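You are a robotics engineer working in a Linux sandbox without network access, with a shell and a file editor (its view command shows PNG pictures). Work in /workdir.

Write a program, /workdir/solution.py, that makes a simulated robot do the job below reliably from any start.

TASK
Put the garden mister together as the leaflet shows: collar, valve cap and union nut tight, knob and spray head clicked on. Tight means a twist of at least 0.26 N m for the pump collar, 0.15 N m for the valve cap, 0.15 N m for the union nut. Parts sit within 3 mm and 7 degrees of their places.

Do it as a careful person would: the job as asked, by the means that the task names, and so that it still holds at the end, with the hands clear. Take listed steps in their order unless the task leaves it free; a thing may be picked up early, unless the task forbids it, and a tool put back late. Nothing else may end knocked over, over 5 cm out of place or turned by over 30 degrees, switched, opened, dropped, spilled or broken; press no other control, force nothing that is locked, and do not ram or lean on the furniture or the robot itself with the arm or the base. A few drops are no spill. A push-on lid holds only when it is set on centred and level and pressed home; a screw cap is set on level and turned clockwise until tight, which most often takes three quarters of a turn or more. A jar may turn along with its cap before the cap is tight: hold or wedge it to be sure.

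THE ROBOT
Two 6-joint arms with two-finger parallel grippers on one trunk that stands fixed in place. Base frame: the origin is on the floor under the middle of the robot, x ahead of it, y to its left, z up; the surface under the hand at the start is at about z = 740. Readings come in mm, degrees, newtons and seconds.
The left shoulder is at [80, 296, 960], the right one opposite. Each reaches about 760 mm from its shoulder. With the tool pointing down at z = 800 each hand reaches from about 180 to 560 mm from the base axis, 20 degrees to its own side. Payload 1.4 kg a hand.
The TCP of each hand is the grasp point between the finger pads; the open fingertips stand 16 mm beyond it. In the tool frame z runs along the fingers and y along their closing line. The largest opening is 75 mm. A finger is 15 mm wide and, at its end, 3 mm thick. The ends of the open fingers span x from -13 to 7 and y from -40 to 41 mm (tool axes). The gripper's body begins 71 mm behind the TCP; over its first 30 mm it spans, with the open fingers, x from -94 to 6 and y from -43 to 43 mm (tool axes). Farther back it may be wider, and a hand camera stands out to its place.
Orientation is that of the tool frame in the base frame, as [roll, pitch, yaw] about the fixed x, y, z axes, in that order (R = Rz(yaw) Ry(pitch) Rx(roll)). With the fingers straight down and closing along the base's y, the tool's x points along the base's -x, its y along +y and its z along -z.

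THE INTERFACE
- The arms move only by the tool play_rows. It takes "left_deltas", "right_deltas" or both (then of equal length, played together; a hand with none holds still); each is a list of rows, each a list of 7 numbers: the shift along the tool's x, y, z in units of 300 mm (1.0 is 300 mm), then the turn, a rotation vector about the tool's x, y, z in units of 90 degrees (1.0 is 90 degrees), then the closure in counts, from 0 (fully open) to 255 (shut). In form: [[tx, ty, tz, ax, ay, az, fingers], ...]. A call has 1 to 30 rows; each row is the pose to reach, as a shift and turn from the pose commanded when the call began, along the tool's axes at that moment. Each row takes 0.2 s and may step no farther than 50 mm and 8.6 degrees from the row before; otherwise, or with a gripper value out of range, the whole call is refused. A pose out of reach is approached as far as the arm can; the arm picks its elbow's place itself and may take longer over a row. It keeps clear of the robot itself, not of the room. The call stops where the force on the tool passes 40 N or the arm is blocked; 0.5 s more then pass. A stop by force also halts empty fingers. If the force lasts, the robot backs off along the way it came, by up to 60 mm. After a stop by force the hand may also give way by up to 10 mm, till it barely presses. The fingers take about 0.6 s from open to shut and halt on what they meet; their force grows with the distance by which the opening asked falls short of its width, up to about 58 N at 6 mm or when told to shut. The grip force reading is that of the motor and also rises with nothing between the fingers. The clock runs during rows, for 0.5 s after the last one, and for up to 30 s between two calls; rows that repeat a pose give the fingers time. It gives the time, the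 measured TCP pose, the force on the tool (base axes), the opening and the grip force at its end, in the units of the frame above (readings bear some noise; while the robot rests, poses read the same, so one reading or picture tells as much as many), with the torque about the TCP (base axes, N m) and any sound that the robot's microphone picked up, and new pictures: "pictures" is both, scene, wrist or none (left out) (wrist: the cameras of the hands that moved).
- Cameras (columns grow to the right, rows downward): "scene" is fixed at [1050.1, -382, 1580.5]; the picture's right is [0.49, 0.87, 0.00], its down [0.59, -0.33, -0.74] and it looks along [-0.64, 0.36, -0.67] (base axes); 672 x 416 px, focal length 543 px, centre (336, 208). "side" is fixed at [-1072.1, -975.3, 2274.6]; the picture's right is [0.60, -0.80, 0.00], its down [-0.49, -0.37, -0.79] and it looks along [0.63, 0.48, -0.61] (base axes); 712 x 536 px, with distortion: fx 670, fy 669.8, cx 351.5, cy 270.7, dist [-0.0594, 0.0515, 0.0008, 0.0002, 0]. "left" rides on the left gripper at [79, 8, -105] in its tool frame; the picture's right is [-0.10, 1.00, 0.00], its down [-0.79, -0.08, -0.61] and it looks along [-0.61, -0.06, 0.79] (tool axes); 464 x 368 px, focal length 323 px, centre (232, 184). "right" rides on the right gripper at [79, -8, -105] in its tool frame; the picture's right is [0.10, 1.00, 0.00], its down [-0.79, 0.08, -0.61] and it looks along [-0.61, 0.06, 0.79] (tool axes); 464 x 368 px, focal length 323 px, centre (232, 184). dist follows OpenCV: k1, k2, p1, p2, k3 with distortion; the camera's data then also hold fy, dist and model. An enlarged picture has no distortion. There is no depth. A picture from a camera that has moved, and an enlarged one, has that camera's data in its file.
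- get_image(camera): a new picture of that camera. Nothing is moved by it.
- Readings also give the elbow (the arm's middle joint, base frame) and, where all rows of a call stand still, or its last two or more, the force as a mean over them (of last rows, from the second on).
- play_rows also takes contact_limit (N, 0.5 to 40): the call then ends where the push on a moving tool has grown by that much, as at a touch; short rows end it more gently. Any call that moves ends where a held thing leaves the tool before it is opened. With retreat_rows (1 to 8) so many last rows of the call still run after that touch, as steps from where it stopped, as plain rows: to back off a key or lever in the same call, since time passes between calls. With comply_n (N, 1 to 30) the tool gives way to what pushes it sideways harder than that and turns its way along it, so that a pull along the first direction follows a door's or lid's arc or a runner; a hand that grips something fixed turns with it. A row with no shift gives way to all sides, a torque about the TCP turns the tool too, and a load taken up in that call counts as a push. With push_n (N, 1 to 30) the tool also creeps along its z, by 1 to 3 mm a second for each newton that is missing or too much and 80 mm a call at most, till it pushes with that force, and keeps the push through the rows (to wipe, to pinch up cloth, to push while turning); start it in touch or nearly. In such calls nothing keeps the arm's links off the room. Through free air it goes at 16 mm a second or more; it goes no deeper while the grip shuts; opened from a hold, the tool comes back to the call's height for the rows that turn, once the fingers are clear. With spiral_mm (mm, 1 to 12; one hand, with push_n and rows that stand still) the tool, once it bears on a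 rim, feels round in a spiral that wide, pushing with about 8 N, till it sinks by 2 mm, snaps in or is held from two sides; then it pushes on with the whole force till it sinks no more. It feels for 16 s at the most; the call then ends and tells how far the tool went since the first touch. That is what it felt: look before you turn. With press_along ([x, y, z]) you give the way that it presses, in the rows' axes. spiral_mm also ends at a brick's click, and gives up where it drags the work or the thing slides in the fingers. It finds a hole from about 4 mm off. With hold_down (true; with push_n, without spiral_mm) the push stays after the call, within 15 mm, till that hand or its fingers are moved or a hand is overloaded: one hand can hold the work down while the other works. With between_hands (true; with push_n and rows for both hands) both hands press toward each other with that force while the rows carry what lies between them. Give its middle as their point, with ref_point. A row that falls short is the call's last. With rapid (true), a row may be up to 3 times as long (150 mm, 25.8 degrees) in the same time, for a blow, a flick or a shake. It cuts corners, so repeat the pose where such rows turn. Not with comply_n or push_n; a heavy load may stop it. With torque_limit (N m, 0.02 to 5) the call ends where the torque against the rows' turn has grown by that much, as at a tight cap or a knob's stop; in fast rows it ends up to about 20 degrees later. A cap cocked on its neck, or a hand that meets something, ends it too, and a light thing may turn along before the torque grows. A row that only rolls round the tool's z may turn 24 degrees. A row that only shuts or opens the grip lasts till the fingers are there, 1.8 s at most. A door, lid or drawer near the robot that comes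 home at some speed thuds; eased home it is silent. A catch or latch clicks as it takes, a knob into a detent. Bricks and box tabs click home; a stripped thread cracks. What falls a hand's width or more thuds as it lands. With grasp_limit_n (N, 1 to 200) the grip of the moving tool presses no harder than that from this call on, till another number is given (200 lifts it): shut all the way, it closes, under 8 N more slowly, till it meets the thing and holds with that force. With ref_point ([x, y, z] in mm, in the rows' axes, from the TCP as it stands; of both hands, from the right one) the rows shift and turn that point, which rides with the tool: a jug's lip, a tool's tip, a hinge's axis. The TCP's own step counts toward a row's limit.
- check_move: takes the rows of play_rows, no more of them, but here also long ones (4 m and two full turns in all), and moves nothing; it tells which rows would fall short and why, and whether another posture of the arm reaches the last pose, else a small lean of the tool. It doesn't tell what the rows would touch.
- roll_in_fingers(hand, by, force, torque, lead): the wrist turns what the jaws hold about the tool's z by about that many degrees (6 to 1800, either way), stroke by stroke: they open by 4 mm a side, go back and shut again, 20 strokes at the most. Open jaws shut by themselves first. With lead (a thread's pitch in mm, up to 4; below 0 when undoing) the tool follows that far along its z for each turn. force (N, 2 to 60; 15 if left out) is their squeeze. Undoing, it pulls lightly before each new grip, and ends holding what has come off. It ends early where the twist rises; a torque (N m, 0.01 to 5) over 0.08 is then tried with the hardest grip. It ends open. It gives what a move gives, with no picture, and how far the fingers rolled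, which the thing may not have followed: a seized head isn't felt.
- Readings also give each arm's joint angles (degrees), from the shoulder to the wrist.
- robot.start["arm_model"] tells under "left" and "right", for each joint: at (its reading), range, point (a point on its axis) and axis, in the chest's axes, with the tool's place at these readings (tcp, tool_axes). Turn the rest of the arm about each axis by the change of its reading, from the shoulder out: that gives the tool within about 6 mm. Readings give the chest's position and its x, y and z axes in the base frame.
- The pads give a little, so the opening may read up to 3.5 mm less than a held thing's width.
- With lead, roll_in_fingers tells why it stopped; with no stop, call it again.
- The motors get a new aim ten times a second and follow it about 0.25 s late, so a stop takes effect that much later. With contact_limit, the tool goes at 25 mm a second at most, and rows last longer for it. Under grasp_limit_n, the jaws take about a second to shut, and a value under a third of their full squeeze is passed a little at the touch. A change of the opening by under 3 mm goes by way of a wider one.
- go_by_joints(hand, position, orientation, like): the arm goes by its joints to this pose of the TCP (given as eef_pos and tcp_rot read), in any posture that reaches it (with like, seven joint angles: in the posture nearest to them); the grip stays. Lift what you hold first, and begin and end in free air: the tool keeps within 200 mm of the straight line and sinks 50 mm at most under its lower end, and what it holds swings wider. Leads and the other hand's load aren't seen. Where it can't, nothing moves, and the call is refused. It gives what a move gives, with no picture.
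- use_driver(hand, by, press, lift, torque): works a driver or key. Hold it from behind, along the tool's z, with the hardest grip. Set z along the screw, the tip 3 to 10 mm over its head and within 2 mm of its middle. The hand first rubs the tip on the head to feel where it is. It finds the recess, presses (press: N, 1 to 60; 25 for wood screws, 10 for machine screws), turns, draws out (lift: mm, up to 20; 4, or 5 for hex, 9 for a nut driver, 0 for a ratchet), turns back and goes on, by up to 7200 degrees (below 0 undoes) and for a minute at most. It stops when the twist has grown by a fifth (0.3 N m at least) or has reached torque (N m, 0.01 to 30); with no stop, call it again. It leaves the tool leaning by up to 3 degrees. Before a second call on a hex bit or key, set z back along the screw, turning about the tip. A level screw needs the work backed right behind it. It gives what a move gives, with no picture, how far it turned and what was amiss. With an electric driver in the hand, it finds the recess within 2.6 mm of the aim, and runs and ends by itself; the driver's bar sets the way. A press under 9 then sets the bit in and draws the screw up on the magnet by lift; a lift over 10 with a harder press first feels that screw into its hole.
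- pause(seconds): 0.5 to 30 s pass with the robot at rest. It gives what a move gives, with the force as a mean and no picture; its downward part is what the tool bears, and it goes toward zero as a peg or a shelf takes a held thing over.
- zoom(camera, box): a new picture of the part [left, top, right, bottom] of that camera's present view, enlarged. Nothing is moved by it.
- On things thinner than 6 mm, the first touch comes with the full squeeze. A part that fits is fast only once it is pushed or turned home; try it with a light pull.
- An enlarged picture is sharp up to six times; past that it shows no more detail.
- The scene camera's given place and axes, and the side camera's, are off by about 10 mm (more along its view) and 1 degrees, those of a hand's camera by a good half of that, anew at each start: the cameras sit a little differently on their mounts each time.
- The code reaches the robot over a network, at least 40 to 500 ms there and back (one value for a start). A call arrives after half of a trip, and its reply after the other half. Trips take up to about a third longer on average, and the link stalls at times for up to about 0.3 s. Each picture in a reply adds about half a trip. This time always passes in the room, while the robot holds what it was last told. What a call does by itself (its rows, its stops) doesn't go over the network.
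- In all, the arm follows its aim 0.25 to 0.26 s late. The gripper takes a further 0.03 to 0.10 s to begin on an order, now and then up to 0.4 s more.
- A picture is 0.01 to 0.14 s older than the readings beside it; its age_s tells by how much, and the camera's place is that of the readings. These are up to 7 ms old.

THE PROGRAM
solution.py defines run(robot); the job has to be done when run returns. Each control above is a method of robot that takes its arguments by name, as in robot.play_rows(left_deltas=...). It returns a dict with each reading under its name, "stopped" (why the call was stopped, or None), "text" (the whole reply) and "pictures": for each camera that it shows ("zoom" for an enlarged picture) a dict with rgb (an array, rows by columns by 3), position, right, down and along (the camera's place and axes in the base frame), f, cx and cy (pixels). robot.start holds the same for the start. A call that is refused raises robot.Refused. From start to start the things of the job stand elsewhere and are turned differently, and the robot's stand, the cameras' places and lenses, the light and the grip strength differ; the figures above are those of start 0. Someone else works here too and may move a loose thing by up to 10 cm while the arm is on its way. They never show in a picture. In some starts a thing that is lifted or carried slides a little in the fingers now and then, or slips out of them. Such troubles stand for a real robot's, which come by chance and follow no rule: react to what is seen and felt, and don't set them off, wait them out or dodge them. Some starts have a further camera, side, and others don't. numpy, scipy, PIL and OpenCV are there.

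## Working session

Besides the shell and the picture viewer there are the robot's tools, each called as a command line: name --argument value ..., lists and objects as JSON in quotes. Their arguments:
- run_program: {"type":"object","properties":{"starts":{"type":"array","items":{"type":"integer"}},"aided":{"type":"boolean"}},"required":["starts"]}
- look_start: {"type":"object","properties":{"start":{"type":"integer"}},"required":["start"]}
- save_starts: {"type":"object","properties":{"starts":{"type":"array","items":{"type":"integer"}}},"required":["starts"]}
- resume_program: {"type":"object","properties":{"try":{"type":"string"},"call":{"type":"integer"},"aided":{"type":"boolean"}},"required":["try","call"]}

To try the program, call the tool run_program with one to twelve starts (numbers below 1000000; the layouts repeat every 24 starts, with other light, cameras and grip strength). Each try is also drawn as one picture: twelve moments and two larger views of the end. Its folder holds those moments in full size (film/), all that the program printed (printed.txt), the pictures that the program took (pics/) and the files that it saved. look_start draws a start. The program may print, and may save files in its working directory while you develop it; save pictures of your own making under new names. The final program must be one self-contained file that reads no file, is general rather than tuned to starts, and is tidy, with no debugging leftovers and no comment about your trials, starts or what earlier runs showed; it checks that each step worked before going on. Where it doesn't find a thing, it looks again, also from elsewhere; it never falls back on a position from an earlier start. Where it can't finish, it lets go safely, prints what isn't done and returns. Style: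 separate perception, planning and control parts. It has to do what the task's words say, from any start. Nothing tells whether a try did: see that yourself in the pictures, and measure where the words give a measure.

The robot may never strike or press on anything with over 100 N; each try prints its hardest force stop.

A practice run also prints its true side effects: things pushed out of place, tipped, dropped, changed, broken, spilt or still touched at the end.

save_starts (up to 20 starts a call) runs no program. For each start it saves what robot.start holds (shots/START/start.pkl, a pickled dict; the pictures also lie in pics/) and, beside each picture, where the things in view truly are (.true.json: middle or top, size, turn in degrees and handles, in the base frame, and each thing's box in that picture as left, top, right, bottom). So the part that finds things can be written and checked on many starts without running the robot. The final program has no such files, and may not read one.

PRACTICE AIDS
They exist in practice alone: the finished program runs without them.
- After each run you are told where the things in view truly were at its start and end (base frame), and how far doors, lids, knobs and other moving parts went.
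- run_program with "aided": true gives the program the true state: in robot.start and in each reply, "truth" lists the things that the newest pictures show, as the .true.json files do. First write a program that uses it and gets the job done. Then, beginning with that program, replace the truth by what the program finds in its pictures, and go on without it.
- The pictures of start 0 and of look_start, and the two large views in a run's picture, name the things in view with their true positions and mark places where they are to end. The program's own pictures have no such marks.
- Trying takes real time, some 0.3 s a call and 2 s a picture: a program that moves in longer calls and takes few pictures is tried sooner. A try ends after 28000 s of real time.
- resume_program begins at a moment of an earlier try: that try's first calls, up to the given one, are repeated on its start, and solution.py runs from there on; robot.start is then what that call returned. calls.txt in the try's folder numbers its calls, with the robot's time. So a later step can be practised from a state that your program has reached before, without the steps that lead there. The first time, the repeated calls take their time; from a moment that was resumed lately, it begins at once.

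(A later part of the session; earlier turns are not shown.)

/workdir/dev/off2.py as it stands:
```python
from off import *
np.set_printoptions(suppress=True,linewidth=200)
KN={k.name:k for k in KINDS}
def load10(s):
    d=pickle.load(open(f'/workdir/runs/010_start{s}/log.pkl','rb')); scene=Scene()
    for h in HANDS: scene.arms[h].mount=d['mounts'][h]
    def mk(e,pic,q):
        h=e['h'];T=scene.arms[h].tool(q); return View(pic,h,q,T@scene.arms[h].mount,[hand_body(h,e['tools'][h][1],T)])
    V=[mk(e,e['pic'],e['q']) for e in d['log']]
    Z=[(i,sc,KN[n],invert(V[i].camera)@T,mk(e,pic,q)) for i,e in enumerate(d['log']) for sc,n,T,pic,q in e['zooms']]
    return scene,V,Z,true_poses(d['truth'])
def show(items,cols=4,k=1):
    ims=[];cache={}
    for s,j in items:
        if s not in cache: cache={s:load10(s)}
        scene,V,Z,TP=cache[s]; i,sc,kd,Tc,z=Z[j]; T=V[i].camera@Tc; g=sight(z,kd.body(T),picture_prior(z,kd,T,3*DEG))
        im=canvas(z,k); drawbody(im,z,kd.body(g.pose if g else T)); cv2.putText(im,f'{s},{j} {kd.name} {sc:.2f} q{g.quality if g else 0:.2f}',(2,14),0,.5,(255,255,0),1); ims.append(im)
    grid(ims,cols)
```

```bash
cd /workdir; cat src/l_look.py; cat dev/h.py
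```

```text
# ======================================================================================
# Control: moving about and looking for things
# ======================================================================================

# Stances (azimuth, reach, height, turn) from which the two hand cameras cover the table between them.
SURVEY = ((30, 200, 960, -30), (30, 260, 1000, -55), (15, 380, 960, -30), (0, 440, 1000, -30), (0, 320, 960, -55),
          (0, 380, 960, 80), (15, 440, 1000, 0))
FURTHER_VIEWS = ((-15, 440, 960, -55), (45, 320, 1000, -80), (0, 200, 1000, 30), (0, 440, 1000, 0), (-30, 330, 1000, -20),
                 (0, 210, 950, -60), (35, 330, 960, 20))


class Mover:
    """Takes the arms from place to place along planned routes."""

    def __init__(self, link, scene):
        self.link, self.scene = link, scene
        self.loads = dict.fromkeys(HANDS)

    def cloud(self, hand, joints=None):
        """Points all over an arm and what it holds."""
        arm, load, joints = self.scene.arms[hand], self.loads[hand], self.link.joints(hand) if joints is None else joints
        held = [apply(arm.tool(joints) @ load.grip, load.kind.cloud[::4])] if load else []
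        return np.concatenate([arm_cloud(arm, joints, self.link.opening(hand))] + held)

    def room(self, hand, without=()):
        return Room(self.scene, without, self.cloud(other(hand)))

    def travel(self, hand, goal):
        """Goes to joint angles; the other arm makes way if it has to."""
        if abs(goal - self.link.joints(hand)).max() < 0.7 * DEG:
            return
        load = self.loads[hand] and load_corners(self.loads[hand].kind, self.loads[hand].grip)
        solids = Solids(hand, max(self.link.opening(hand), self.link.wanted_opening(hand)), load)
        if not (self.loads[other(hand)] or self.link.pushes[other(hand)].any()) and np.any(goal != parked(hand)):
            way = np.linspace(self.link.joints(hand), goal, 8)
            if (self.room(hand).clearance(solids, way) < Room(self.scene).clearance(solids, way)).any():
                self.park(other(hand))
        start = self.link.joints(hand)
        route = plan_route(self.room(hand), solids, start, goal, load is not None)
        if not self.link.swing({hand: route}):
            if self.link.crowded:
                self.turn_back(hand, np.array([start, *route]))
            raise Trouble(f"the {hand} arm was stopped on its way")
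        self.link.aims[hand] = self.link.joints(hand)

    def turn_back(self, hand, stops):
        """Returns from somewhere on a route to its start."""
        away = np.linalg.norm(stops - self.link.joints(hand), axis=1)
        leg = (away[:-1] + away[1:] - np.linalg.norm(np.diff(stops, axis=0), axis=1)).argmin()
        self.link.swing({hand: stops[leg::-1]})

    def park(self, hand):
        self.travel(hand, parked(hand))

    def grips(self, hand, width):
        """Whether the shut fingers have something of that width between them."""
        return max(width - 5, 1.5) < self.link.opening(hand) < width + 3

    def let_go(self, hand, opening):
        self.link.let_up(hand)
        self.link.grip(hand, min(opening, FULL_OPENING))
        self.loads[hand] = None

    def withdraw(self, hand):
        self.link.slide(hand, backed(self.link.aim(hand)))

    def lift(self, hand, height):
        self.link.let_up(hand)
        return self.link.slide(hand, shifted(self.link.aim(hand), height * UP), step=10)


class Observer:
    """Looks for the parts and keeps the scene up to date."""

    def __init__(self, link, scene, mover):
        self.link, self.scene, self.mover = link, scene, mover
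        self.followed = []  # hints of fallen parts that were believed; they may be why a search has to be repeated

    def survey(self):
        link, scene, finders = self.link, self.scene, []
        for place in SURVEY:
            if not link.swing({hand: [scene.arms[hand].joints(stance(hand, *place))] for hand in HANDS}):
                raise Trouble("an arm was stopped while looking around")
            for hand in HANDS:
                picture = link.view(hand).picture
                if place is SURVEY[0]:
                    views = [View(p, hand, None, link.given_mount[hand]) for p in (picture, link.first_pictures[hand])]
                    scene.arms[hand].mount = fit_mount(views, link.opening(hand))
                    link.set_opening(hand, 3)
                finders.append(Finder(link.as_view(hand, picture)))
        hints = [hint for finder in finders for hint in hints_in(finder, KINDS)]
        calibrate(scene, finders, hints)
        missing = self.confirm(unexplained(hints, Body([(LEAFLET, pose())], scene.leaflet)), KINDS)
        for kind in missing:
            scene.forget(kind)
        scene.solve()
        self.search(missing)
        if TUBE in scene.loose:
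            scene.socket_tray = min(scene.trays, key=lambda T: distance(T, scene.loose[TUBE].pose)[0])

    def inspect(self, hand, kind, T, prior):
        """A good sighting of a part near T in an enlarged picture, or None."""
        points = kind.cloud[kind.cloud[:, 2] > TANK_TOP + 1] if kind is TANK else kind.cloud
        view = self.link.closeup(hand, apply(T, points), 4 + 2 * np.sqrt(prior[0, 0]))
        screens = [k.body(U) for k, U in self.scene.poses().items() if k is not kind and (k is TANK or k in self.scene.fitted)]
        screens += [Body(TRAY_RIM, tray) for tray in self.scene.trays]
        seen = view and sight(view, Body(self.scene.mister().pieces, T) if kind is TANK and self.scene.fitted else kind.body(T),
                              prior, [] if kind is TANK else screens)
        return seen if convincing(seen, kind) else None

    def locate(self, hand, kind, T):
        """The pose of a loose part that should be at T, as this hand's camera has it. If it is not there, it counts as lost."""
        for doubt in (3.5, 9):
            prior = resting_prior(kind, T, doubt)
            if seen := self.inspect(hand, kind, T, prior):
                found = fuse(T, prior, [seen])[0]
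                if distance(T, found)[0] < 12:
                    self.scene.note(kind, seen)
                return levelled(found, T, kind.centre) if stands(T) else found
        self.scene.lose(kind, T[:3, 3] if stands(T) else self.scene.lost_at)
        raise Trouble(f"the {kind.name} is not where it was")

    def check_load(self, hand):
        """Measures how a held part lies in the fingers, in which it may have slid."""
        load, tool = self.mover.loads[hand], self.link.tool(hand)
        T, found = tool @ load.grip, []
        view = self.link.closeup(hand, apply(T, load.kind.cloud), 10)
        lever = carry(apply(tool, PINCH), T[:3, 3]) @ np.kron(np.eye(2), tool[:3, :3])
        for doubts, handicap in ((GRIP_DOUBT, 0), (SLIDE_DOUBT, 0.08)):
            prior = lever @ np.diag(np.square(doubts)) @ lever.T
            seen = view and sight(view, load.kind.body(T), prior)
            if convincing(seen, load.kind):
                found.append((seen.quality - handicap, fuse(T, prior, [seen])[0], handicap > 0))
        _, T, slid = max(found, key=lambda f: f[0], default=(0, T, True))
        load.grip, load.slid = invert(tool) @ T, load.slid or slid
        return load

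    def face(self, hand, port):
        """Brings a free hand's camera to where it sees the top of a port. Returns whether there is such a place."""
        ring = apply(self.scene.tank, self.scene.top_ring(port))
        if not self.mover.loads[other(hand)]:
            self.mover.park(other(hand))
        joints = plan_viewpoint(self.mover.room(hand), hand, ring.mean(0), [ring], [self.scene.mister()])
        if joints is not None:
            self.link.set_opening(hand, 3)
            self.mover.travel(hand, joints)
        return joints is not None

    def find_tank(self):
        for hand in HANDS:
            if not self.mover.loads[hand] and self.face(hand, NECK) and self.follow_tank(hand) is not None:
                return
        self.search([TANK], self.scene.tank[:3, 3])

    def follow_tank(self, hand):
        """Finds the mister, ever farther from its last place. Returns its pose as this hand's camera has it, or None."""
        close = spread(4, 0.4 * DEG, 1.5, 3 * DEG)
        for prior in (close, spread(8, 0.4 * DEG, 1.5, 10 * DEG), spread(35, 0.4 * DEG, 1.5, 5 * DEG)):
            seen = self.inspect(hand, TANK, self.scene.tank, prior)
            T = seen and fuse(self.scene.tank, prior, [seen])[0]
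            if seen and prior is not close:
                seen = self.inspect(hand, TANK, T, close)
                T = seen and fuse(T, close, [seen])[0]
            if seen:
                self.scene.place(TANK, pose([*apply(T, 135 * UP)[:2], TABLE_Z], T[:3, :3]))
                return T
        return None

    def spring_is_around_pin(self, hand, tank):
        """Whether the red pin shows above the spring and is hidden lower down."""
        points = apply(tank, [VALVE, 0, 0] + np.outer(np.r_[133:138:0.25, 147:150:0.15], UP))
        view = self.link.closeup(hand, points, 12)
        if not view or not view.shows(points).all():
            return True
        x, y = view.project(points).round().astype(int).T
        low, high = np.array_split(colour_maps(view)[COLOURS.index("red"), y, x], 2)
        return low.mean() < 0.85 and high.mean() > 0.6

    def find_on_mister(self, hand, step, above_seat):
        """The pose on the tank of a part that should be about so far above its seat, or None if it does not show there."""
        tank = self.follow_tank(hand)
        if tank is None:
            return None
        kind, T, prior = step.kind, tank @ step.place(above_seat), spread(0.9, 0.7 * DEG, 3, 6 * DEG if step.kind.marks else 1e-3)
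        if kind is SPRING and not self.spring_is_around_pin(hand, tank):
            T, prior = tank @ step.place(11), spread(4, 3 * DEG, 2, 1e-3)
        rest = Body(self.scene.mister(without=kind).pieces, tank)
        points = apply(T, kind.cloud)
        view = self.link.closeup(hand, points[points[:, 2] > TABLE_Z + TANK_TOP + 10], 8)
        seen = view and sight(view, kind.body(T), prior, [rest])
        return invert(tank) @ fuse(T, prior, [seen])[0] if seen and seen.quality > 0.39 else None

    def seats(self, hand, step, above_seat):
        """Yields the poses in which a part shows on the mister: to a hand from where it is, then from new places."""
        for looker, from_here in ((hand, True), (other(hand), False), (hand, False)):
            if from_here or self.face(looker, step.port):
                seat = self.find_on_mister(looker, step, above_seat)
                if seat is not None:
                    yield seat

    def examine(self, hint):
        """The best sighting in a close look at a hint. A tank or a lying part may also be the other way round."""
        kind, lies, found = hint.kind, abs(hint.pose[2, 2]) < 0.95, []
        for turn in (0, np.pi) if kind is TANK or lies else (0,):
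            T = turned(hint.pose, turn * UP, hint.middle)
            for T in possible_turns(T) if lies and kind.marks else [T]:
                prior = picture_prior(hint.view, kind, T, 1 * DEG) if stands(T) else resting_prior(kind, T, 4)
                seen = self.inspect(hint.view.hand, kind, T, prior)
                found += [seen] if seen and seen.share > 0.5 and (stands(T) or seen.weak_side > 0.24) else []
        return max(found, key=lambda seen: seen.quality, default=None)

    def confirm(self, hints, kinds):
        """Takes a close look at the likeliest hints and places the parts that bear it. Returns the other kinds."""
        scene, tries = self.scene, dict.fromkeys(kinds, 0)
        for kind, T in scene.poses().items():
            hints = hints if kind in kinds else left_open(hints, kind, T)
        while hints := [hint for hint in hints if tries.get(hint.kind, 9) < 4 and hint.score > 0.33]:
            best = likeliest(hints, 15)
            kind, rivals = best.kind, [hint for hint in hints if hint.rivals(best)]
            self.mover.travel(best.view.hand, best.view.joints)
            seen = max(filter(None, map(self.examine, rivals)), key=lambda seen: seen.quality, default=None)
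            hints = [hint for hint in hints if hint not in rivals]
            tries[kind] += 1
            if seen:
                shift, turn = distance(scene.loose[kind].pose, seen.pose) if kind in scene.loose else (np.inf, 0)
                if shift > 20 or kind.marks and turn > 20 * DEG:
                    scene.forget(kind)
                    scene.place(kind, seen.pose)
                scene.note(kind, seen)
                self.followed += [] if stands(seen.pose) and best.floor < TRAY_RIM_Z else [best]
                hints = left_open(hints, kind, scene.loose[kind].pose)
                del tries[kind]
        return list(tries)

    def search(self, kinds, near=None, fallen=False):
        """Looks for parts from one stance after another, at first only around a place where they may be.

        Returns the kinds that are still missing.
        """
        link, scene = self.link, self.scene
        stances = [(hand, scene.arms[hand].joints(stance(hand, *place))) for place in FURTHER_VIEWS + SURVEY for hand in HANDS]
        rounds = [(stances, np.zeros(3), np.inf)]
        if near is not None:
            def off_view(hand, joints):
                local = apply(invert(scene.camera(hand, joints)), near)
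                return np.linalg.norm(unit(local) - [0, -0.3, 0.95]) + np.linalg.norm(local) / 600
            stances = sorted(stances + [(hand, link.joints(hand)) for hand in HANDS], key=lambda s: off_view(*s))
            rounds = [(stances[:4], near, 125), (stances, near, np.inf)]
        for stances, *region in rounds:
            for hand, joints in stances:
                if kinds and not self.mover.loads[hand]:
                    link.set_opening(hand, 3)
                    self.mover.travel(hand, joints)
                    hints = [hint for hint in hints_in(Finder(link.view(hand)), kinds, *region, scene.tank if fallen else None)
                             if not any(map(hint.rivals, self.followed))]
                    kinds = self.confirm(unexplained(hints, Body([(LEAFLET, pose())], scene.leaflet)), kinds)
        scene.solve()
        return kinds



# ---------------- dev harness ----------------
import pickle, sys, time, os, io, traceback
np.set_printoptions(suppress=True, linewidth=200, precision=1)
G = globals(); LOG = open('log.txt', 'w'); OV = []
def log(*a):
    print(f'[{D.n}]', *a, file=LOG, flush=True)
class D: step = None; n = 0; robot = None; truth = {}; fit = None; pics = 0
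class Spy:
    def __init__(s, r): s.r = r; s.start = r.start; s.Refused = r.Refused
    def __getattr__(s, name):
        f = getattr(s.r, name)
        def g(**k):
            D.n += 1; r = f(**k)
            for t in r.get('truth') or []:
                o = D.truth.get(t['name']); D.truth[t['name']] = t
                if o and 'tray' not in t['name'] and 'centre' in t and np.linalg.norm(np.subtract(o['centre'], t['centre'])) > 5 and not (D.step and t['name'].endswith(D.step.kind.name) and any(D.fit.mover.loads.values())):
                    log('MOVED', t['name'], o['centre'], '->', t['centre'], 'tilt', t.get('tilt'))
            extra = [l for l in r['text'].split('\n') if not any(l.startswith(p) for p in ('left_', 'right_', 'clock', 'chest', 'pics', 'truth'))]
            if name == 'play_rows' and (r['stopped'] or any(w in r['text'] for w in ('reach', 'sound', 'heard', 'body', 'click', 'thud', 'crack'))): log('  !!', r['stopped'], [l[:150] for l in extra if 'allow a turn' not in l and 'stopped in' not in l])
            return r
        return g
def _names():
    out = {id(k): ('kind', i) for i, k in enumerate(KINDS)}; out.update({id(k): ('step', i) for i, k in enumerate(STEPS)})
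    out.update({id(v): ('g', n) for n, v in G.items() if isinstance(v, type) and v.__module__ == Scene.__module__}); return out
class Pk(pickle.Pickler):
    def persistent_id(s, o):
        if o is D.robot: return ('robot', 0)
        return s.names.get(id(o))
class Up(pickle.Unpickler):
    def persistent_load(s, p): return D.robot if p[0] == 'robot' else KINDS[p[1]] if p[0] == 'kind' else STEPS[p[1]] if p[0] == 'step' else G[p[1]]
def checkpoint(tag, *extra):
    b = io.BytesIO(); p = Pk(b); p.names = _names(); p.dump((D.n, D.fit, extra)); open(f'ck_{tag}.pkl', 'wb').write(b.getvalue()); log('checkpoint', tag)
def restore(path):
    D.n, D.fit, extra = Up(open(path, 'rb')).load(); return extra
def tru(kind):
    t = [t for n, t in D.truth.items() if n.endswith(kind.name)]
    return t and (t[0]['centre'], t[0]['foot_top_z'], t[0]['yaw'], t[0]['tilt']) or ()
def overlay(view, bodies, text):
    im = (255 * (np.clip(view.image, 0, 255) / 255.) ** 0.7).astype(np.uint8)
    for b, scr, col in bodies:
        for u in view.project(visible_outline(view, b, scr, 5)[0]): cv2.circle(im, tuple(int(x) for x in np.round(u)), 1, col, -1)
    im = np.ascontiguousarray(im[::-1, ::-1]); cv2.putText(im, text, (2, 16), 0, .55, (0, 0, 0), 3); cv2.putText(im, text, (2, 16), 0, .55, (255, 255, 0), 1)
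    os.makedirs('ov', exist_ok=True); D.pics += 1; cv2.imwrite(f'ov/{D.n:04d}_{D.pics % 10}.jpg', im[..., ::-1])
def _wrap(cls, name):
    def deco(f):
        old = getattr(cls, name); setattr(cls, name, lambda *a, **k: f(old, *a, **k))
    return deco
_sight = sight; LAST = []
def sight(view, body, prior, screens=()):
    s = _sight(view, body, prior, screens); LAST.append((view, body, screens, s)); del LAST[:-4]; return s
def draw_last(n, text):
    L = LAST[-n:]
    if not L: return
    q = ' '.join(f'{s.quality:.2f}/{s.share:.1f}' if s else 'none' for *_, s in L)
    overlay(L[0][0], [(Body(b.pieces, s.pose if s else b.pose), scr, c) for (v, b, scr, s), c in zip(L, ((0, 255, 0), (255, 0, 255)))], f'{D.n} {text} {q}'); return q
@_wrap(Observer, 'inspect')
def _(old, s, hand, kind, T, prior):
    LAST.clear(); r = old(s, hand, kind, T, prior); log('inspect', hand, kind.name, T[:3, 3], draw_last(1, kind.name), twist_between(T, r.pose)[:3] if r else 'REJECT'); return r
@_wrap(Alignment, 'take_in')
def _(old, s, label, views, mister, tool):
    LAST.clear(); r = old(s, label, views, mister, tool); k = np.tile([1, 1, 1, 1 / DEG, 1 / DEG, 1 / DEG], 3); x = s.state * k; L = list(LAST); q = []
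    for v, f in zip(views, r): LAST[:] = [l for l in L if l[0] is v]; q += [v.hand, draw_last(2, str(label)[:5]), 'MISS' * int((f < 0).any())]
    log(' align', str(label)[:5], *q, x[:6], x[6:12], x[12:]); return r
def peek(*kinds): D.robot.get_image(camera='scene'); log('truth', *[(k.name, tru(k)) for k in kinds])
def feel(hand, tag=''):
    r = D.fit.link.reply; log('  feel', tag, 'F', np.array(r[hand + '_force']), 'M', np.round(r[hand + '_wrist_torque'], 2).tolist(), 'w', r[hand + '_width'], 'g', r[hand + '_grasp_force'])
@_wrap(Insertion, 'sink')
def _(old, s, height):
    d = s.alignment.doubt(s.link.tool(s.hand)); r = old(s, height); feel(s.hand, f'sink {height:.0f} short {r:.1f} doubt {d:.2f}'); return r
@_wrap(Insertion, 'watch')
def _(old, s, gate):
    d = s.alignment and s.alignment.doubt(s.link.tool(s.hand)); old(s, gate); log('WATCH', s.kind.name, s.lookers, d and round(d, 2))
@_wrap(Link, 'twist')
def _(old, s, hand, centre):
    r = old(s, hand, centre); log(f'   twist {r:.2f} yaw {bearing(s.tool(hand)[:3, 1]) / DEG:.0f} F', s.force(hand), s.pushes[hand]); return r
def begin(robot, ck=None):
    D.robot = Spy(robot)
    for t in robot.start.get('truth') or []: D.truth[t['name']] = t
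    if ck:
        extra = restore(ck); L = D.fit.link; L.reply = robot.start
        if not hasattr(L, 'pushes'): L.aims = {x: L.joints(x) for x in HANDS}; L.pushes = {x: np.zeros(3) for x in HANDS}
        return extra
    D.fit = Job(D.robot); return ()
def guarded(f):
    def run(robot):
        try: f(robot)
        except Exception: log(traceback.format_exc()); print(traceback.format_exc()[-100:])
    return run
@_wrap(Link, 'grip')
def _(old, s, hand, opening, **k):
    r = old(s, hand, opening, **k)
    if k: log('  grip', hand, r, k, s.reply[hand + '_grasp_force'], s.force(hand))
    return r
@_wrap(Observer, 'find_on_mister')
def _(old, s, hand, step, up):
    LAST.clear(); r = old(s, hand, step, up); q = draw_last(1, 'seat'); t = tru(step.kind)
    log('SEAT', step.kind.name, q, None if r is None else (r[:3, 3] - step.place()[:3, 3]), 'true', t and round(t[1][0] - 740 - step.seat, 1), t and t[3], '' if r is None or not step.kind.marks or not t else (round(bearing(r[:3, 0]) / DEG), t[2] - tru(TANK)[2])); return r
@_wrap(Screwer, 'turn')
def _(old, s, th, stroke):
    n = len(th.twists); r = old(s, th, stroke); log(' turned', round(r / DEG), 'to go', round(th.to_go / DEG), np.round(th.twists[n:], 2).tolist(), f'idle {np.percentile(th.idle, 70):.2f}', 'pin', s.link.force(other(stroke.hand))); return r
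@_wrap(Link, 'press')
def _(old, s, hand, force):
    r = old(s, hand, force)
    if force > 6: log('  press', hand, force, r, s.force(hand), s.tool(hand)[:3, 3])
    return r
_pg = plan_taking
def plan_taking(scene, step, choosy):
    t = time.time(); g = _pg(scene, step, choosy); T = scene.loose[step.kind].pose
    log('=====', step.kind.name, g and (g.hand, round(np.arccos(-g.tool[2,2]) / DEG), round(np.arcsin(g.tool[2,1]) / DEG), round(float(g.score), 1), getattr(g, 'final', 'RAKE')),
        'at', apply(T, step.kind.centre), 'tilt', round(tilt_of(T) / DEG), 'true', tru(step.kind), f'{time.time() - t:.0f}s'); return g
@_wrap(Observer, 'examine')
def _(old, s, hint):
    r = old(s, hint); log('  hint', hint.kind.name, f'{hint.score:.2f}', hint.middle, 'tilt', round(tilt_of(hint.pose) / DEG), '->', r and (round(r.quality, 2), apply(r.pose, hint.kind.centre), round(tilt_of(r.pose) / DEG))); return r
@_wrap(Observer, 'search')
def _(old, s, kinds, *a, **k):
    t = time.time(); n = D.n; r = old(s, kinds, *a, **k)
    if kinds: log('SEARCH', [x.name for x in kinds], 'missing', [x.name for x in r], D.n - n, 'calls', f'{time.time() - t:.0f}s', 'true', tru(kinds[0]))
    return r
@_wrap(Fitter, 'put_down')
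def _(old, s, hand, T):
    log('PUTDOWN', hand, T[:3, 3], 'tilt', round(tilt_of(T) / DEG)); old(s, hand, T)
@_wrap(Observer, 'check_load')
def _(old, s, hand):
    LAST.clear(); g = s.mover.loads[hand].grip; r = old(s, hand); d = r.grip @ invert(g)
    log(' load', r.kind.name, draw_last(2, 'load'), apply(d, PINCH) - PINCH, rotation_vector(d[:3, :3]) / DEG, 'w', s.link.opening(hand), 'true', tru(r.kind)); return r
_init = Trouble.__init__
def _ti(s, *a): _init(s, *a); log('TROUBLE', *a, D.step and tru(D.step.kind))
Trouble.__init__ = _ti
@_wrap(Job, 'complete')
def _(old, s, step):
    D.step = step; t = time.time(); old(s, step); log('DONE', step.kind.name, f'{time.time() - t:.0f}s', 'clock', s.link.reply.get('clock'), 'tank', tru(TANK)[::2], (peek(step.kind, TANK) or '') if step.clicks else ''); checkpoint(step.kind.name.split()[-1])
@_wrap(Job, '__init__')
def _(old, s, robot):
    for t in robot.start.get('truth') or []: D.truth[t['name']] = t
    D.robot = robot if isinstance(robot, Spy) else Spy(robot); old(s, D.robot); D.fit = s
@_wrap(Observer, 'survey')
def _(old, s):
    old(s); log('missing', [k.name for k in KINDS if k not in s.scene.loose], 'tank', tru(TANK)[::2]); checkpoint('survey')
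run = guarded(run)
```

```bash
cd /workdir; cat dev/x10.py; for s in runs/037*; do echo $s; grep -E "PIN|RESULT|spot" $s/log.txt | cut -c1-220 | head -24; done; cat tmp/t22.py
```

```text
# holding the tank: the neck is gripped in place of a tight collar
def trial(job, tag, spots, force, mode):
    global PINNING_SPOTS, PINNING_FORCE
    PINNING_SPOTS, PINNING_FORCE = np.array(spots, float), force
    link, scene, S, step = job.link, job.scene, job.screwer, STEPS[10]
    stroke = plan_stroke(scene, step); hand, helper = stroke.hand, stroke.pinning.hand
    log('TRIAL', tag, hand, 'tilt', round(stroke.tilt / DEG), 'yaws', round(stroke.first_yaw / DEG), round(stroke.last_yaw / DEG), 'pin', stroke.pinning.spot, round(stroke.pinning.yaw / DEG), round(stroke.pinning.tilt / DEG), round(stroke.score, 2))
    job.mover.park(hand); link.set_opening(helper, 0); S.keep_pinned = lambda h: link.press(h, force)
    try:
        S.pin(stroke.pinning)
        at = lambda tank: grasp_poses(apply(tank, [0, 0, 127]), 0, stroke.first_yaw - 10 * DEG, stroke.tilt)
        link.set_opening(hand, 68); job.mover.travel(hand, scene.arms[hand].joints(backed(at(scene.tank))))
        link.reach(hand, at(S.locate_tank(hand)), step=12); link.grip(hand, 0, grasp_limit_n=45); peek(TANK)
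        centre = apply(link.tool(hand), PINCH); h0 = apply(link.tool(helper), PINCH); lever = (h0 - centre) * [1, 1, 0]; across = unit(np.cross(UP, lever)); out = unit(lever)
        log('   drift', link.tool(helper)[:3, 3] - link.aim(helper)[:3, 3], 'lever', round(np.linalg.norm(lever)))
        brace, res, extra = np.zeros(3), 0.0, 0.0
        for i in range(9):
            want = {'none': 0, 'brace': 900 * res / np.linalg.norm(lever), 'ramp': 1.0 * i + 1}[mode]
            more = want * across - brace
            pushes = {hand: link.pushes[hand] + (-4 * UP if i == 0 else 0), helper: link.pushes[helper]}
            whole = link.circle(hand, centre, -2.5 * DEG, 0, {hand: pushes[hand] - more, helper: pushes[helper] + more}, torque_limit=2.0)
            brace = (brace + more) * whole; tw = Link.twist(link, hand, centre); res = max(tw - 0.06, 0); peek(TANK)
            dh, dp = apply(link.tool(hand), PINCH) - centre, apply(link.tool(helper), PINCH) - h0
            log(f' T {i} brace {want:.1f} twist {tw:.2f} hand d {dh @ across:.1f} F {link.force(hand) @ across:.1f} | pin d {dp @ across:.1f} {dp @ out:.1f} {dp[2]:.1f} F {link.force(helper) @ across:.1f} {link.force(helper) @ out:.1f} {link.force(helper)[2]:.1f} | tank', tru(TANK)[0][:2], tru(TANK)[2])
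            if tw > 0.7 or not whole: break
        link.play({hand: np.linspace(link.aims[hand], link.joints(hand), 4), helper: np.tile(link.aims[helper], (4, 1))}, {hand: np.zeros(3), helper: link.pushes[helper] - brace})
        job.mover.let_go(hand, 70); job.mover.withdraw(hand)
    finally:
        S.unpin(stroke)
    job.observer.find_tank()
def run(robot):
    job = Job(robot); job.observer.survey()
    wrong, right = [(-73, -28, 118), (73, 28, 118)], [(-71, 23, 118), (71, -23, 118)]
    for a in (('wrong15brace', wrong, 15, 'brace'), ('right15brace', right, 15, 'brace'), ('wrong28none', wrong, 28, 'none'), ('right25ramp', right, 25, 'ramp')):
        try: trial(job, *a)
        except Exception: log(traceback.format_exc()[-400:])
run = guarded(run)
runs/037_start1
runs/037_start2
runs/037_start5
from t11 import *
def desc(c):
    z=c.tool[:3,2]; t=np.arctan2(-c.tool[2,0],-c.tool[2,2])/DEG
    return f'{c.hand[0]}{t:.0f}w{c.width:.0f} {c.score:.1f}'
def rested(scene,k,T):
    r=k.settles(round(tilt_of(T)/DEG)); c=apply(T,k.centre)
    if tilt_of(T)<1e-3: return T
    yaw=bearing(T[:3,2]); R=about(1,-tilt_of(T))@about(2,-yaw)@T[:3,:3]
    return pose([c[0],c[1],scene.floor(c)],about(2,yaw))@k.tilted(r*DEG,bearing(R[:,0]))
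def chain(scene,st,verbose=False,choosy=True):
    out=[]; nm=st.kind.name.split()[-1][:4]
    for leg in range(5):
        t1=time.time(); c=plan_taking(scene,st,choosy and not leg); T=scene.loose[st.kind].pose
        if not c: return out+[nm+':NONE']
        if isinstance(c,Raking):
            W=T@c.tool; out.append(f'{nm}:RAKE {c.hand[0]} lean{np.arccos(-W[2,2])/DEG:.0f} {c.pull.round()[:2]} {c.score:.1f} q3 {scene.arms[c.hand].joints(W)[2]/DEG:.0f} {time.time()-t1:.0f}s'); scene.place(st.kind,shifted(T,c.pull)); continue
        load=Load(st.kind,invert(c.tool),c.width,c.final); P=CarryPlanner(scene,st)
        goal=P.placing(c.hand,load) if c.final else P.putting_down(c.hand,load)
        if goal is None: return out+[nm+':NOGOAL '+desc(c)]
        if c.score<-3.5 or not c.final or leg or verbose: out.append(f"{nm}:"+desc(c)+('' if c.final else f'->{goal[:2,3].round()} {tilt_of(goal)/DEG:.0f} {time.time()-t1:.0f}s'))
        if c.final: return out
        scene.place(st.kind,rested(scene,st.kind,goal))
    return out+['ENDLESS']
if __name__=='__main__':
  for s in map(int,sys.argv[1:]):
    scene=truescene(s); out=[]; t=time.time()
    for st in STEPS:
        out+=chain(scene,st)
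        del scene.loose[st.kind]; scene.fitted[st.kind]=st.place()
    print(s,f'{time.time()-t:.0f}s',' | '.join(out),flush=True)
```

```bash
cd /workdir; for s in 1 2 5; do echo start $s; grep -E "TRIAL|drift| T [0-9]" runs/037_start$s/log.txt | cut -c1-170 | awk '/TRIAL/{p=($3=="right15brace")} p' ; done; cat tmp/t11.py; cat tmp/ed.py
```

```text
start 1
[106] TRIAL right15brace right tilt 60 yaws 85 10 pin [-71.  23. 118.] -75 60 -2.4
[128]    drift [-5.3 -1.4 -6.6] lever 70
[130]  T 0 brace 0.0 twist 0.19 hand d 2.5 F -1.5 | pin d 0.1 -0.1 -0.1 F -0.2 -0.6 17.6 | tank [592.0, 9.0] -105.0
[132]  T 1 brace 1.6 twist 0.36 hand d 1.9 F -0.6 | pin d 3.5 -1.1 -0.7 F -2.4 0.7 18.6 | tank [591.0, 10.0] -107.0
[134]  T 2 brace 3.8 twist 0.41 hand d 2.3 F 5.4 | pin d 4.7 -1.1 -1.8 F -6.2 0.3 16.7 | tank [590.0, 11.0] -108.0
[136]  T 3 brace 4.5 twist 0.63 hand d 3.8 F 2.5 | pin d 4.8 -0.6 -2.2 F -5.5 0.2 18.4 | tank [589.0, 12.0] -110.0
[138]  T 4 brace 7.3 twist 0.79 hand d 4.1 F 5.2 | pin d 5.1 -1.4 -2.6 F -7.4 1.1 16.5 | tank [588.0, 13.0] -111.0
start 2
[112] TRIAL right15brace right tilt 50 yaws 90 20 pin [-71.  23. 118.] -85 60 -2.07
[132]    drift [-1.  -0.2 -4.9] lever 78
[134]  T 0 brace 0.0 twist 0.23 hand d 1.3 F -2.2 | pin d 0.1 -0.0 -0.0 F -0.9 -0.5 15.6 | tank [526.0, -23.0] -108.0
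[136]  T 1 brace 2.0 twist 0.10 hand d -0.7 F 1.1 | pin d 3.5 -1.4 -0.5 F 0.1 -0.4 16.6 | tank [525.0, -22.0] -110.0
[138]  T 2 brace 0.5 twist 0.33 hand d 3.7 F -1.8 | pin d 3.1 -2.4 -0.1 F 1.4 -0.3 14.8 | tank [524.0, -21.0] -111.0
[140]  T 3 brace 3.1 twist 0.21 hand d 1.4 F 1.8 | pin d 7.2 -4.8 -0.8 F -0.1 -0.2 14.9 | tank [524.0, -21.0] -112.0
[142]  T 4 brace 1.7 twist 0.24 hand d 3.6 F 0.7 | pin d 6.1 -4.1 -0.4 F -0.5 0.1 17.0 | tank [524.0, -20.0] -113.0
[144]  T 5 brace 2.1 twist 0.40 hand d 4.0 F 1.2 | pin d 6.0 -3.6 -0.3 F -1.8 0.1 17.3 | tank [524.0, -19.0] -114.0
[146]  T 6 brace 3.9 twist 0.58 hand d 4.7 F 1.9 | pin d 5.7 -3.8 -0.6 F -2.7 -0.2 16.1 | tank [523.0, -19.0] -116.0
[148]  T 7 brace 6.0 twist 0.62 hand d 4.7 F 5.6 | pin d 7.2 -4.1 -2.3 F -5.7 0.1 14.7 | tank [523.0, -18.0] -117.0
[150]  T 8 brace 6.6 twist 0.75 hand d 6.1 F 5.2 | pin d 7.1 -3.8 -2.6 F -8.0 0.6 15.6 | tank [522.0, -17.0] -119.0
start 5
[105] TRIAL right15brace left tilt 60 yaws -50 -90 pin [-71.  23. 118.] 65 60 -3.85
[127]    drift [-4.7  0.4 -6.4] lever 76
[129]  T 0 brace 0.0 twist 0.42 hand d -0.7 F -2.0 | pin d -0.4 0.1 0.1 F -0.4 0.9 17.5 | tank [547.0, -34.0] 56.0
[131]  T 1 brace 4.3 twist 0.72 hand d -2.1 F 3.0 | pin d 6.0 -0.9 0.9 F -2.6 -0.1 16.5 | tank [546.0, -34.0] 55.0
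import sys; sys.path.insert(0,'/workdir/dev')
from off2 import *
import os
def truescene(s):
    f=f'/workdir/tmp/furn{s}.pkl'
    scene,V,Z,TP=load10(s)
    if not os.path.exists(f):
        F=[Finder(v) for v in V]; calibrate(scene,F,[h for x in F for h in hints_in(x,KINDS)])
        pickle.dump(({h:a.errors for h,a in scene.arms.items()},scene.trays,scene.leaflet,{k.name:m.state for k,m in scene.loose.items()}),open(f,'wb'))
    e,scene.trays,scene.leaflet,st=pickle.load(open(f,'rb'))
    m=np.median([st[k.name][:3]-TP[k][:3,3] for k in KINDS if k.name in st],0)*[1,1,0]
    for h in HANDS: scene.arms[h].errors=e[h]
    for k in KINDS:
        scene.place(k,shifted(TP[k],m))
        if k.name in st and np.linalg.norm(st[k.name][:2]-scene.loose[k].state[:2])<8: scene.loose[k].state[:2]=st[k.name][:2]
        else: print('   off',k.name)
    scene.socket_tray=scene.trays[1]
    return scene
if __name__=='__main__':
  for s in map(int,sys.argv[1:]):
    scene=truescene(s); out=[]; t=time.time()
    for st in STEPS:
        g=plan_grasp(scene,st); out.append(st.kind.name.split()[-1][:4]+':'+(f'{g.hand[0]}{g.tilt/DEG:.0f}/{g.score:.1f}' if g else 'NONE'))
        del scene.loose[st.kind]; scene.fitted[st.kind]=st.place()
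    print(s,f'{time.time()-t:.0f}s',' '.join(out),flush=True)
def sub(f,a,b,n=1):
    f='/workdir/'+f; s=open(f).read(); assert s.count(a)>=1,(f,a); assert n==0 or s.count(a)==n,(f,a,s.count(a)); open(f,'w').write(s.replace(a,b))
def span(f,a,b,new):
    """replace from marker a up to (not including) marker b; b None = end"""
    f='/workdir/'+f; s=open(f).read(); assert s.count(a)==1,(f,a,s.count(a)); i=s.index(a); j=len(s) if b is None else s.index(b,i+1); open(f,'w').write(s[:i]+new+s[j:])
```

```bash
cd /workdir; cat src/g_room.py
```

```text
# ======================================================================================
# Planning: clearance and routes
# ======================================================================================

LINK_RADIUS = 45.0
TRUNK = np.concatenate([box([x], np.arange(-450, 451, 15), np.arange(low, high, 15)) for x, low, high in
                        ((162, TABLE_Z, 905), (125, 905, 1020))])
SOCKETS = ((100, 70, 10, 31), (10, 70, 10, 11), (-20, -46, 13, 11))  # x, y, radius and height, on the tray of the dip tube


class Solids:
    """A hand, with what it holds, as convex pieces in the tool frame. The fingertips may come closest to things."""

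    def __init__(self, hand, opening, load=None):
        pieces = hand_pieces(hand, opening)
        margins = [0, 0, 2, 2] + [5] * (len(pieces) - 4)
        if load is not None:
            pieces, margins = pieces + [load], margins + [0]
        blocks = [Block(piece, margin) for piece, margin in zip(pieces, margins)]
        self.hand, self.corners = hand, np.concatenate(pieces)
        self.drops = np.repeat(margins, [len(piece) for piece in pieces]) + np.where(np.arange(len(self.corners)) < 16, -30, 0)
        self.planes = np.concatenate([block.planes for block in blocks])
        self.starts = np.cumsum([0] + [len(block.planes) for block in blocks[:-1]])
        self.bounds = self.corners.min(0) - 40, self.corners.max(0) + 40

    def lowest(self, T):
        """How low the hand reaches at tool poses, leaving its fingertips aside."""
        return (apply(T, self.corners)[..., 2] - self.drops).min(-1)

    def fingertips(self, T):
        return apply(T, self.corners[:16])[..., 2].min(-1)

    def gap(self, points):
        points = points[((points > self.bounds[0]) & (points < self.bounds[1])).all(1)]
        if not len(points):
            return np.inf
        return np.maximum.reduceat(points @ self.planes[:, :3].T + self.planes[:, 3], self.starts, axis=1).min()


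solids_of = lru_cache(maxsize=100)(Solids)


def load_corners(kind, grip):
    """Corners of a prism around a held part, in the tool frame."""
    ring = 1.08 * kind.radius * heading(np.arange(8) * np.pi / 4)
    return apply(grip, np.concatenate([ring, ring + kind.height * UP, [m[:3] for m in kind.marks] or ring]))


@lru_cache(maxsize=None)
def hand_cloud(hand, opening):
    pieces = hand_pieces(hand, opening)
    return np.concatenate(pieces + [thinned(np.concatenate([Block(piece).surface(10) for piece in pieces]), 14)])


def arm_cloud(arm, q, opening):
    """Points all over an arm and its hand."""
    bones = skeleton(arm.hand, q)
    balls = np.concatenate([np.linspace(a, b, 8) for a, b in zip(bones[:-1], bones[1:])])
    around = LINK_RADIUS * unit(box(*[(-1, 1e-3, 1)] * 3))
    return np.concatenate([(balls[:, None] + around).reshape(-1, 3), apply(arm.tool(q), hand_cloud(arm.hand, round(opening)))])


def furniture_cloud(scene):
    points = [TRUNK]
    outline = box((-0.5, 0.5), (-0.5, 0.5), (0,))[[0, 1, 3, 2, 0]]
    for tray in scene.trays:
        for inset, z in ((0, TRAY_RIM_Z), (8, TRAY_RIM_Z), (0, TRAY_Z + 3), (8, TRAY_Z + 3)):
            corners = outline * np.append(TRAY_SIZE - inset, 0) + (z - TABLE_Z) * UP
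            points += [apply(tray, np.linspace(a, b, 80)) for a, b in zip(corners[:-1], corners[1:])]
    if scene.leaflet is not None:
        points.append(apply(scene.leaflet, thinned(LEAFLET.surface(8), 12)))
    for x, y, radius, height in SOCKETS:
        points.append(apply(scene.socket_tray, Lathe((radius, 0), (radius, height), (4, height)).surface(5) + [x, y, 4]))
    return np.concatenate(points)


class Room:
    """What an arm has to keep clear of: the table, the things on it, and points of the other arm."""

    def __init__(self, scene, without=(), other_arm=np.zeros((0, 3)), arm_margin=None):
        parts = [apply(T, kind.cloud) for kind, T in scene.poses().items() if kind not in without]
        self.scene, self.arms, self.other_arm, self.arm_margin = scene, scene.arms, other_arm, arm_margin or scene.arm_margin
        self.points = np.concatenate([furniture_cloud(scene)] + parts)
        self.tall = self.points[(self.points[:, 2] > 800) & (self.points[:, 0] > 170)][::3]

    def clearance(self, solids, joints):
        """The least gap, up to 30 mm, at each of some joint angles."""
        joints = np.atleast_2d(joints)
        poses, gaps = self.arms[solids.hand].tool(joints), []
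        for T, bones in zip(poses, skeleton(solids.hand, joints)):
            local, gap = invert(T), solids.lowest(T) - TRAY_Z
            for points, tall, margin in ((self.points, self.tall, 0), (self.other_arm, self.other_arm, self.arm_margin)):
                gap = min(gap, solids.gap(apply(local, points)) - margin)
                for a, b in zip(bones[1:-1], bones[2:]) if len(tall) else ():
                    nearest = a + np.clip((tall - a) @ (b - a) / ((b - a) @ (b - a)), 0, 1)[:, None] * (b - a)
                    gap = min(gap, np.sqrt(((tall - nearest) ** 2).sum(1).min()) - LINK_RADIUS - margin)
            gaps.append(min(gap, 30))
        return np.array(gaps)


def stance(hand, azimuth, reach, height, turn=0, tilt=15):
    """A tool pose given about the arm's base, in degrees that count towards the arm's own side."""
    side = outward(hand) * DEG
    position = arm_base(hand) * [1, 1, 0] + reach * heading(azimuth * side) + height * UP
    return pose(position, hand_rotation((azimuth + turn) * side, tilt * DEG))


def parked(hand):
    return inverse(hand, stance(hand, 35, 280, 1040))


def plan_route(room, solids, start, goal, loaded):
    """Stops on a way by the joints. The gap it keeps grows with the distance from either end.

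    A load is carried over the table and no higher than need be.
    """
    arm = room.arms[solids.hand]
    ends, end_gaps = arm.tool(np.array([start, goal]))[:, :3, 3], room.clearance(solids, [start, goal])

    def free(stops):
        for a, b in zip(stops[:-1], stops[1:]):
            joints = np.linspace(a, b, int(abs(b - a).max() / (1.5 * DEG)) + 2)
            away = np.linalg.norm(arm.tool(joints)[:, None, :3, 3] - ends, axis=-1)
            needed = np.minimum((np.minimum(end_gaps, 8) + 0.15 * away).min(1), 18) - 1.5
            if any((room.clearance(solids, joints[k::4]) < needed[k::4]).any() for k in range(min(4, len(joints)))):
                return False
        return True

    def raised(q, fraction):
        return q + fraction * (inverse(solids.hand, stance(solids.hand, 0, 300, 1090)) - q) * [0, 1, 1, 1, 1, 0]

    def lifted(q, height):
        T = shifted(arm.tool(q), height * UP)
        return [arm.joints(T)] if height and arm.slack(T, stretch=True) > 0 else []

    def detour(stops):
        joints = np.concatenate([np.linspace(a, b, 10) for a, b in zip([start, *stops], [*stops, goal])])
        points = arm.tool(joints)[:, :3, 3]
        return (np.linalg.norm(np.diff(joints, axis=0), axis=1).sum() / DEG + points[:, 2].max()
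                + 5 * np.maximum(room.scene.overhang(points) + 20, 0).max())

    rng, climb = np.random.default_rng(0), ends[1, 2] - ends[0, 2]
    routes = [[]] + [lifted(start, max(climb, 0) + a) + lifted(goal, max(-climb, 0) + b)
                     for a, b in ((0, 0), (40, 0), (0, 40), (40, 40), (90, 90))]
    routes += [[raised(start, a), raised(goal, b)] for a, b in sorted(
        ((a, b) for a in (0, 0.2, 0.4, 0.7, 1) for b in (0, 0.2, 0.4, 0.7, 1) if a + b), key=sum)]
    routes += [[np.clip(raised(q, rng.random()) + rng.normal(0, 12 * DEG, 6), JOINT_LOW + 0.1, JOINT_HIGH - 0.1)
                for q in (start, goal)] for _ in range(80)]
    if loaded:
        routes += [[np.clip(raised(start + t * (goal - start), 0.4 * rng.random()) + rng.normal(0, 9 * DEG, 6), JOINT_LOW + 0.1,
                            JOINT_HIGH - 0.1) for t in (0.2, 0.8)] for _ in range(120)]
        routes.sort(key=detour)
    for stops in routes:
        if free([start, *stops, goal]):
            return [*stops, goal]
    raise Trouble("there is no free way for the arm")
```

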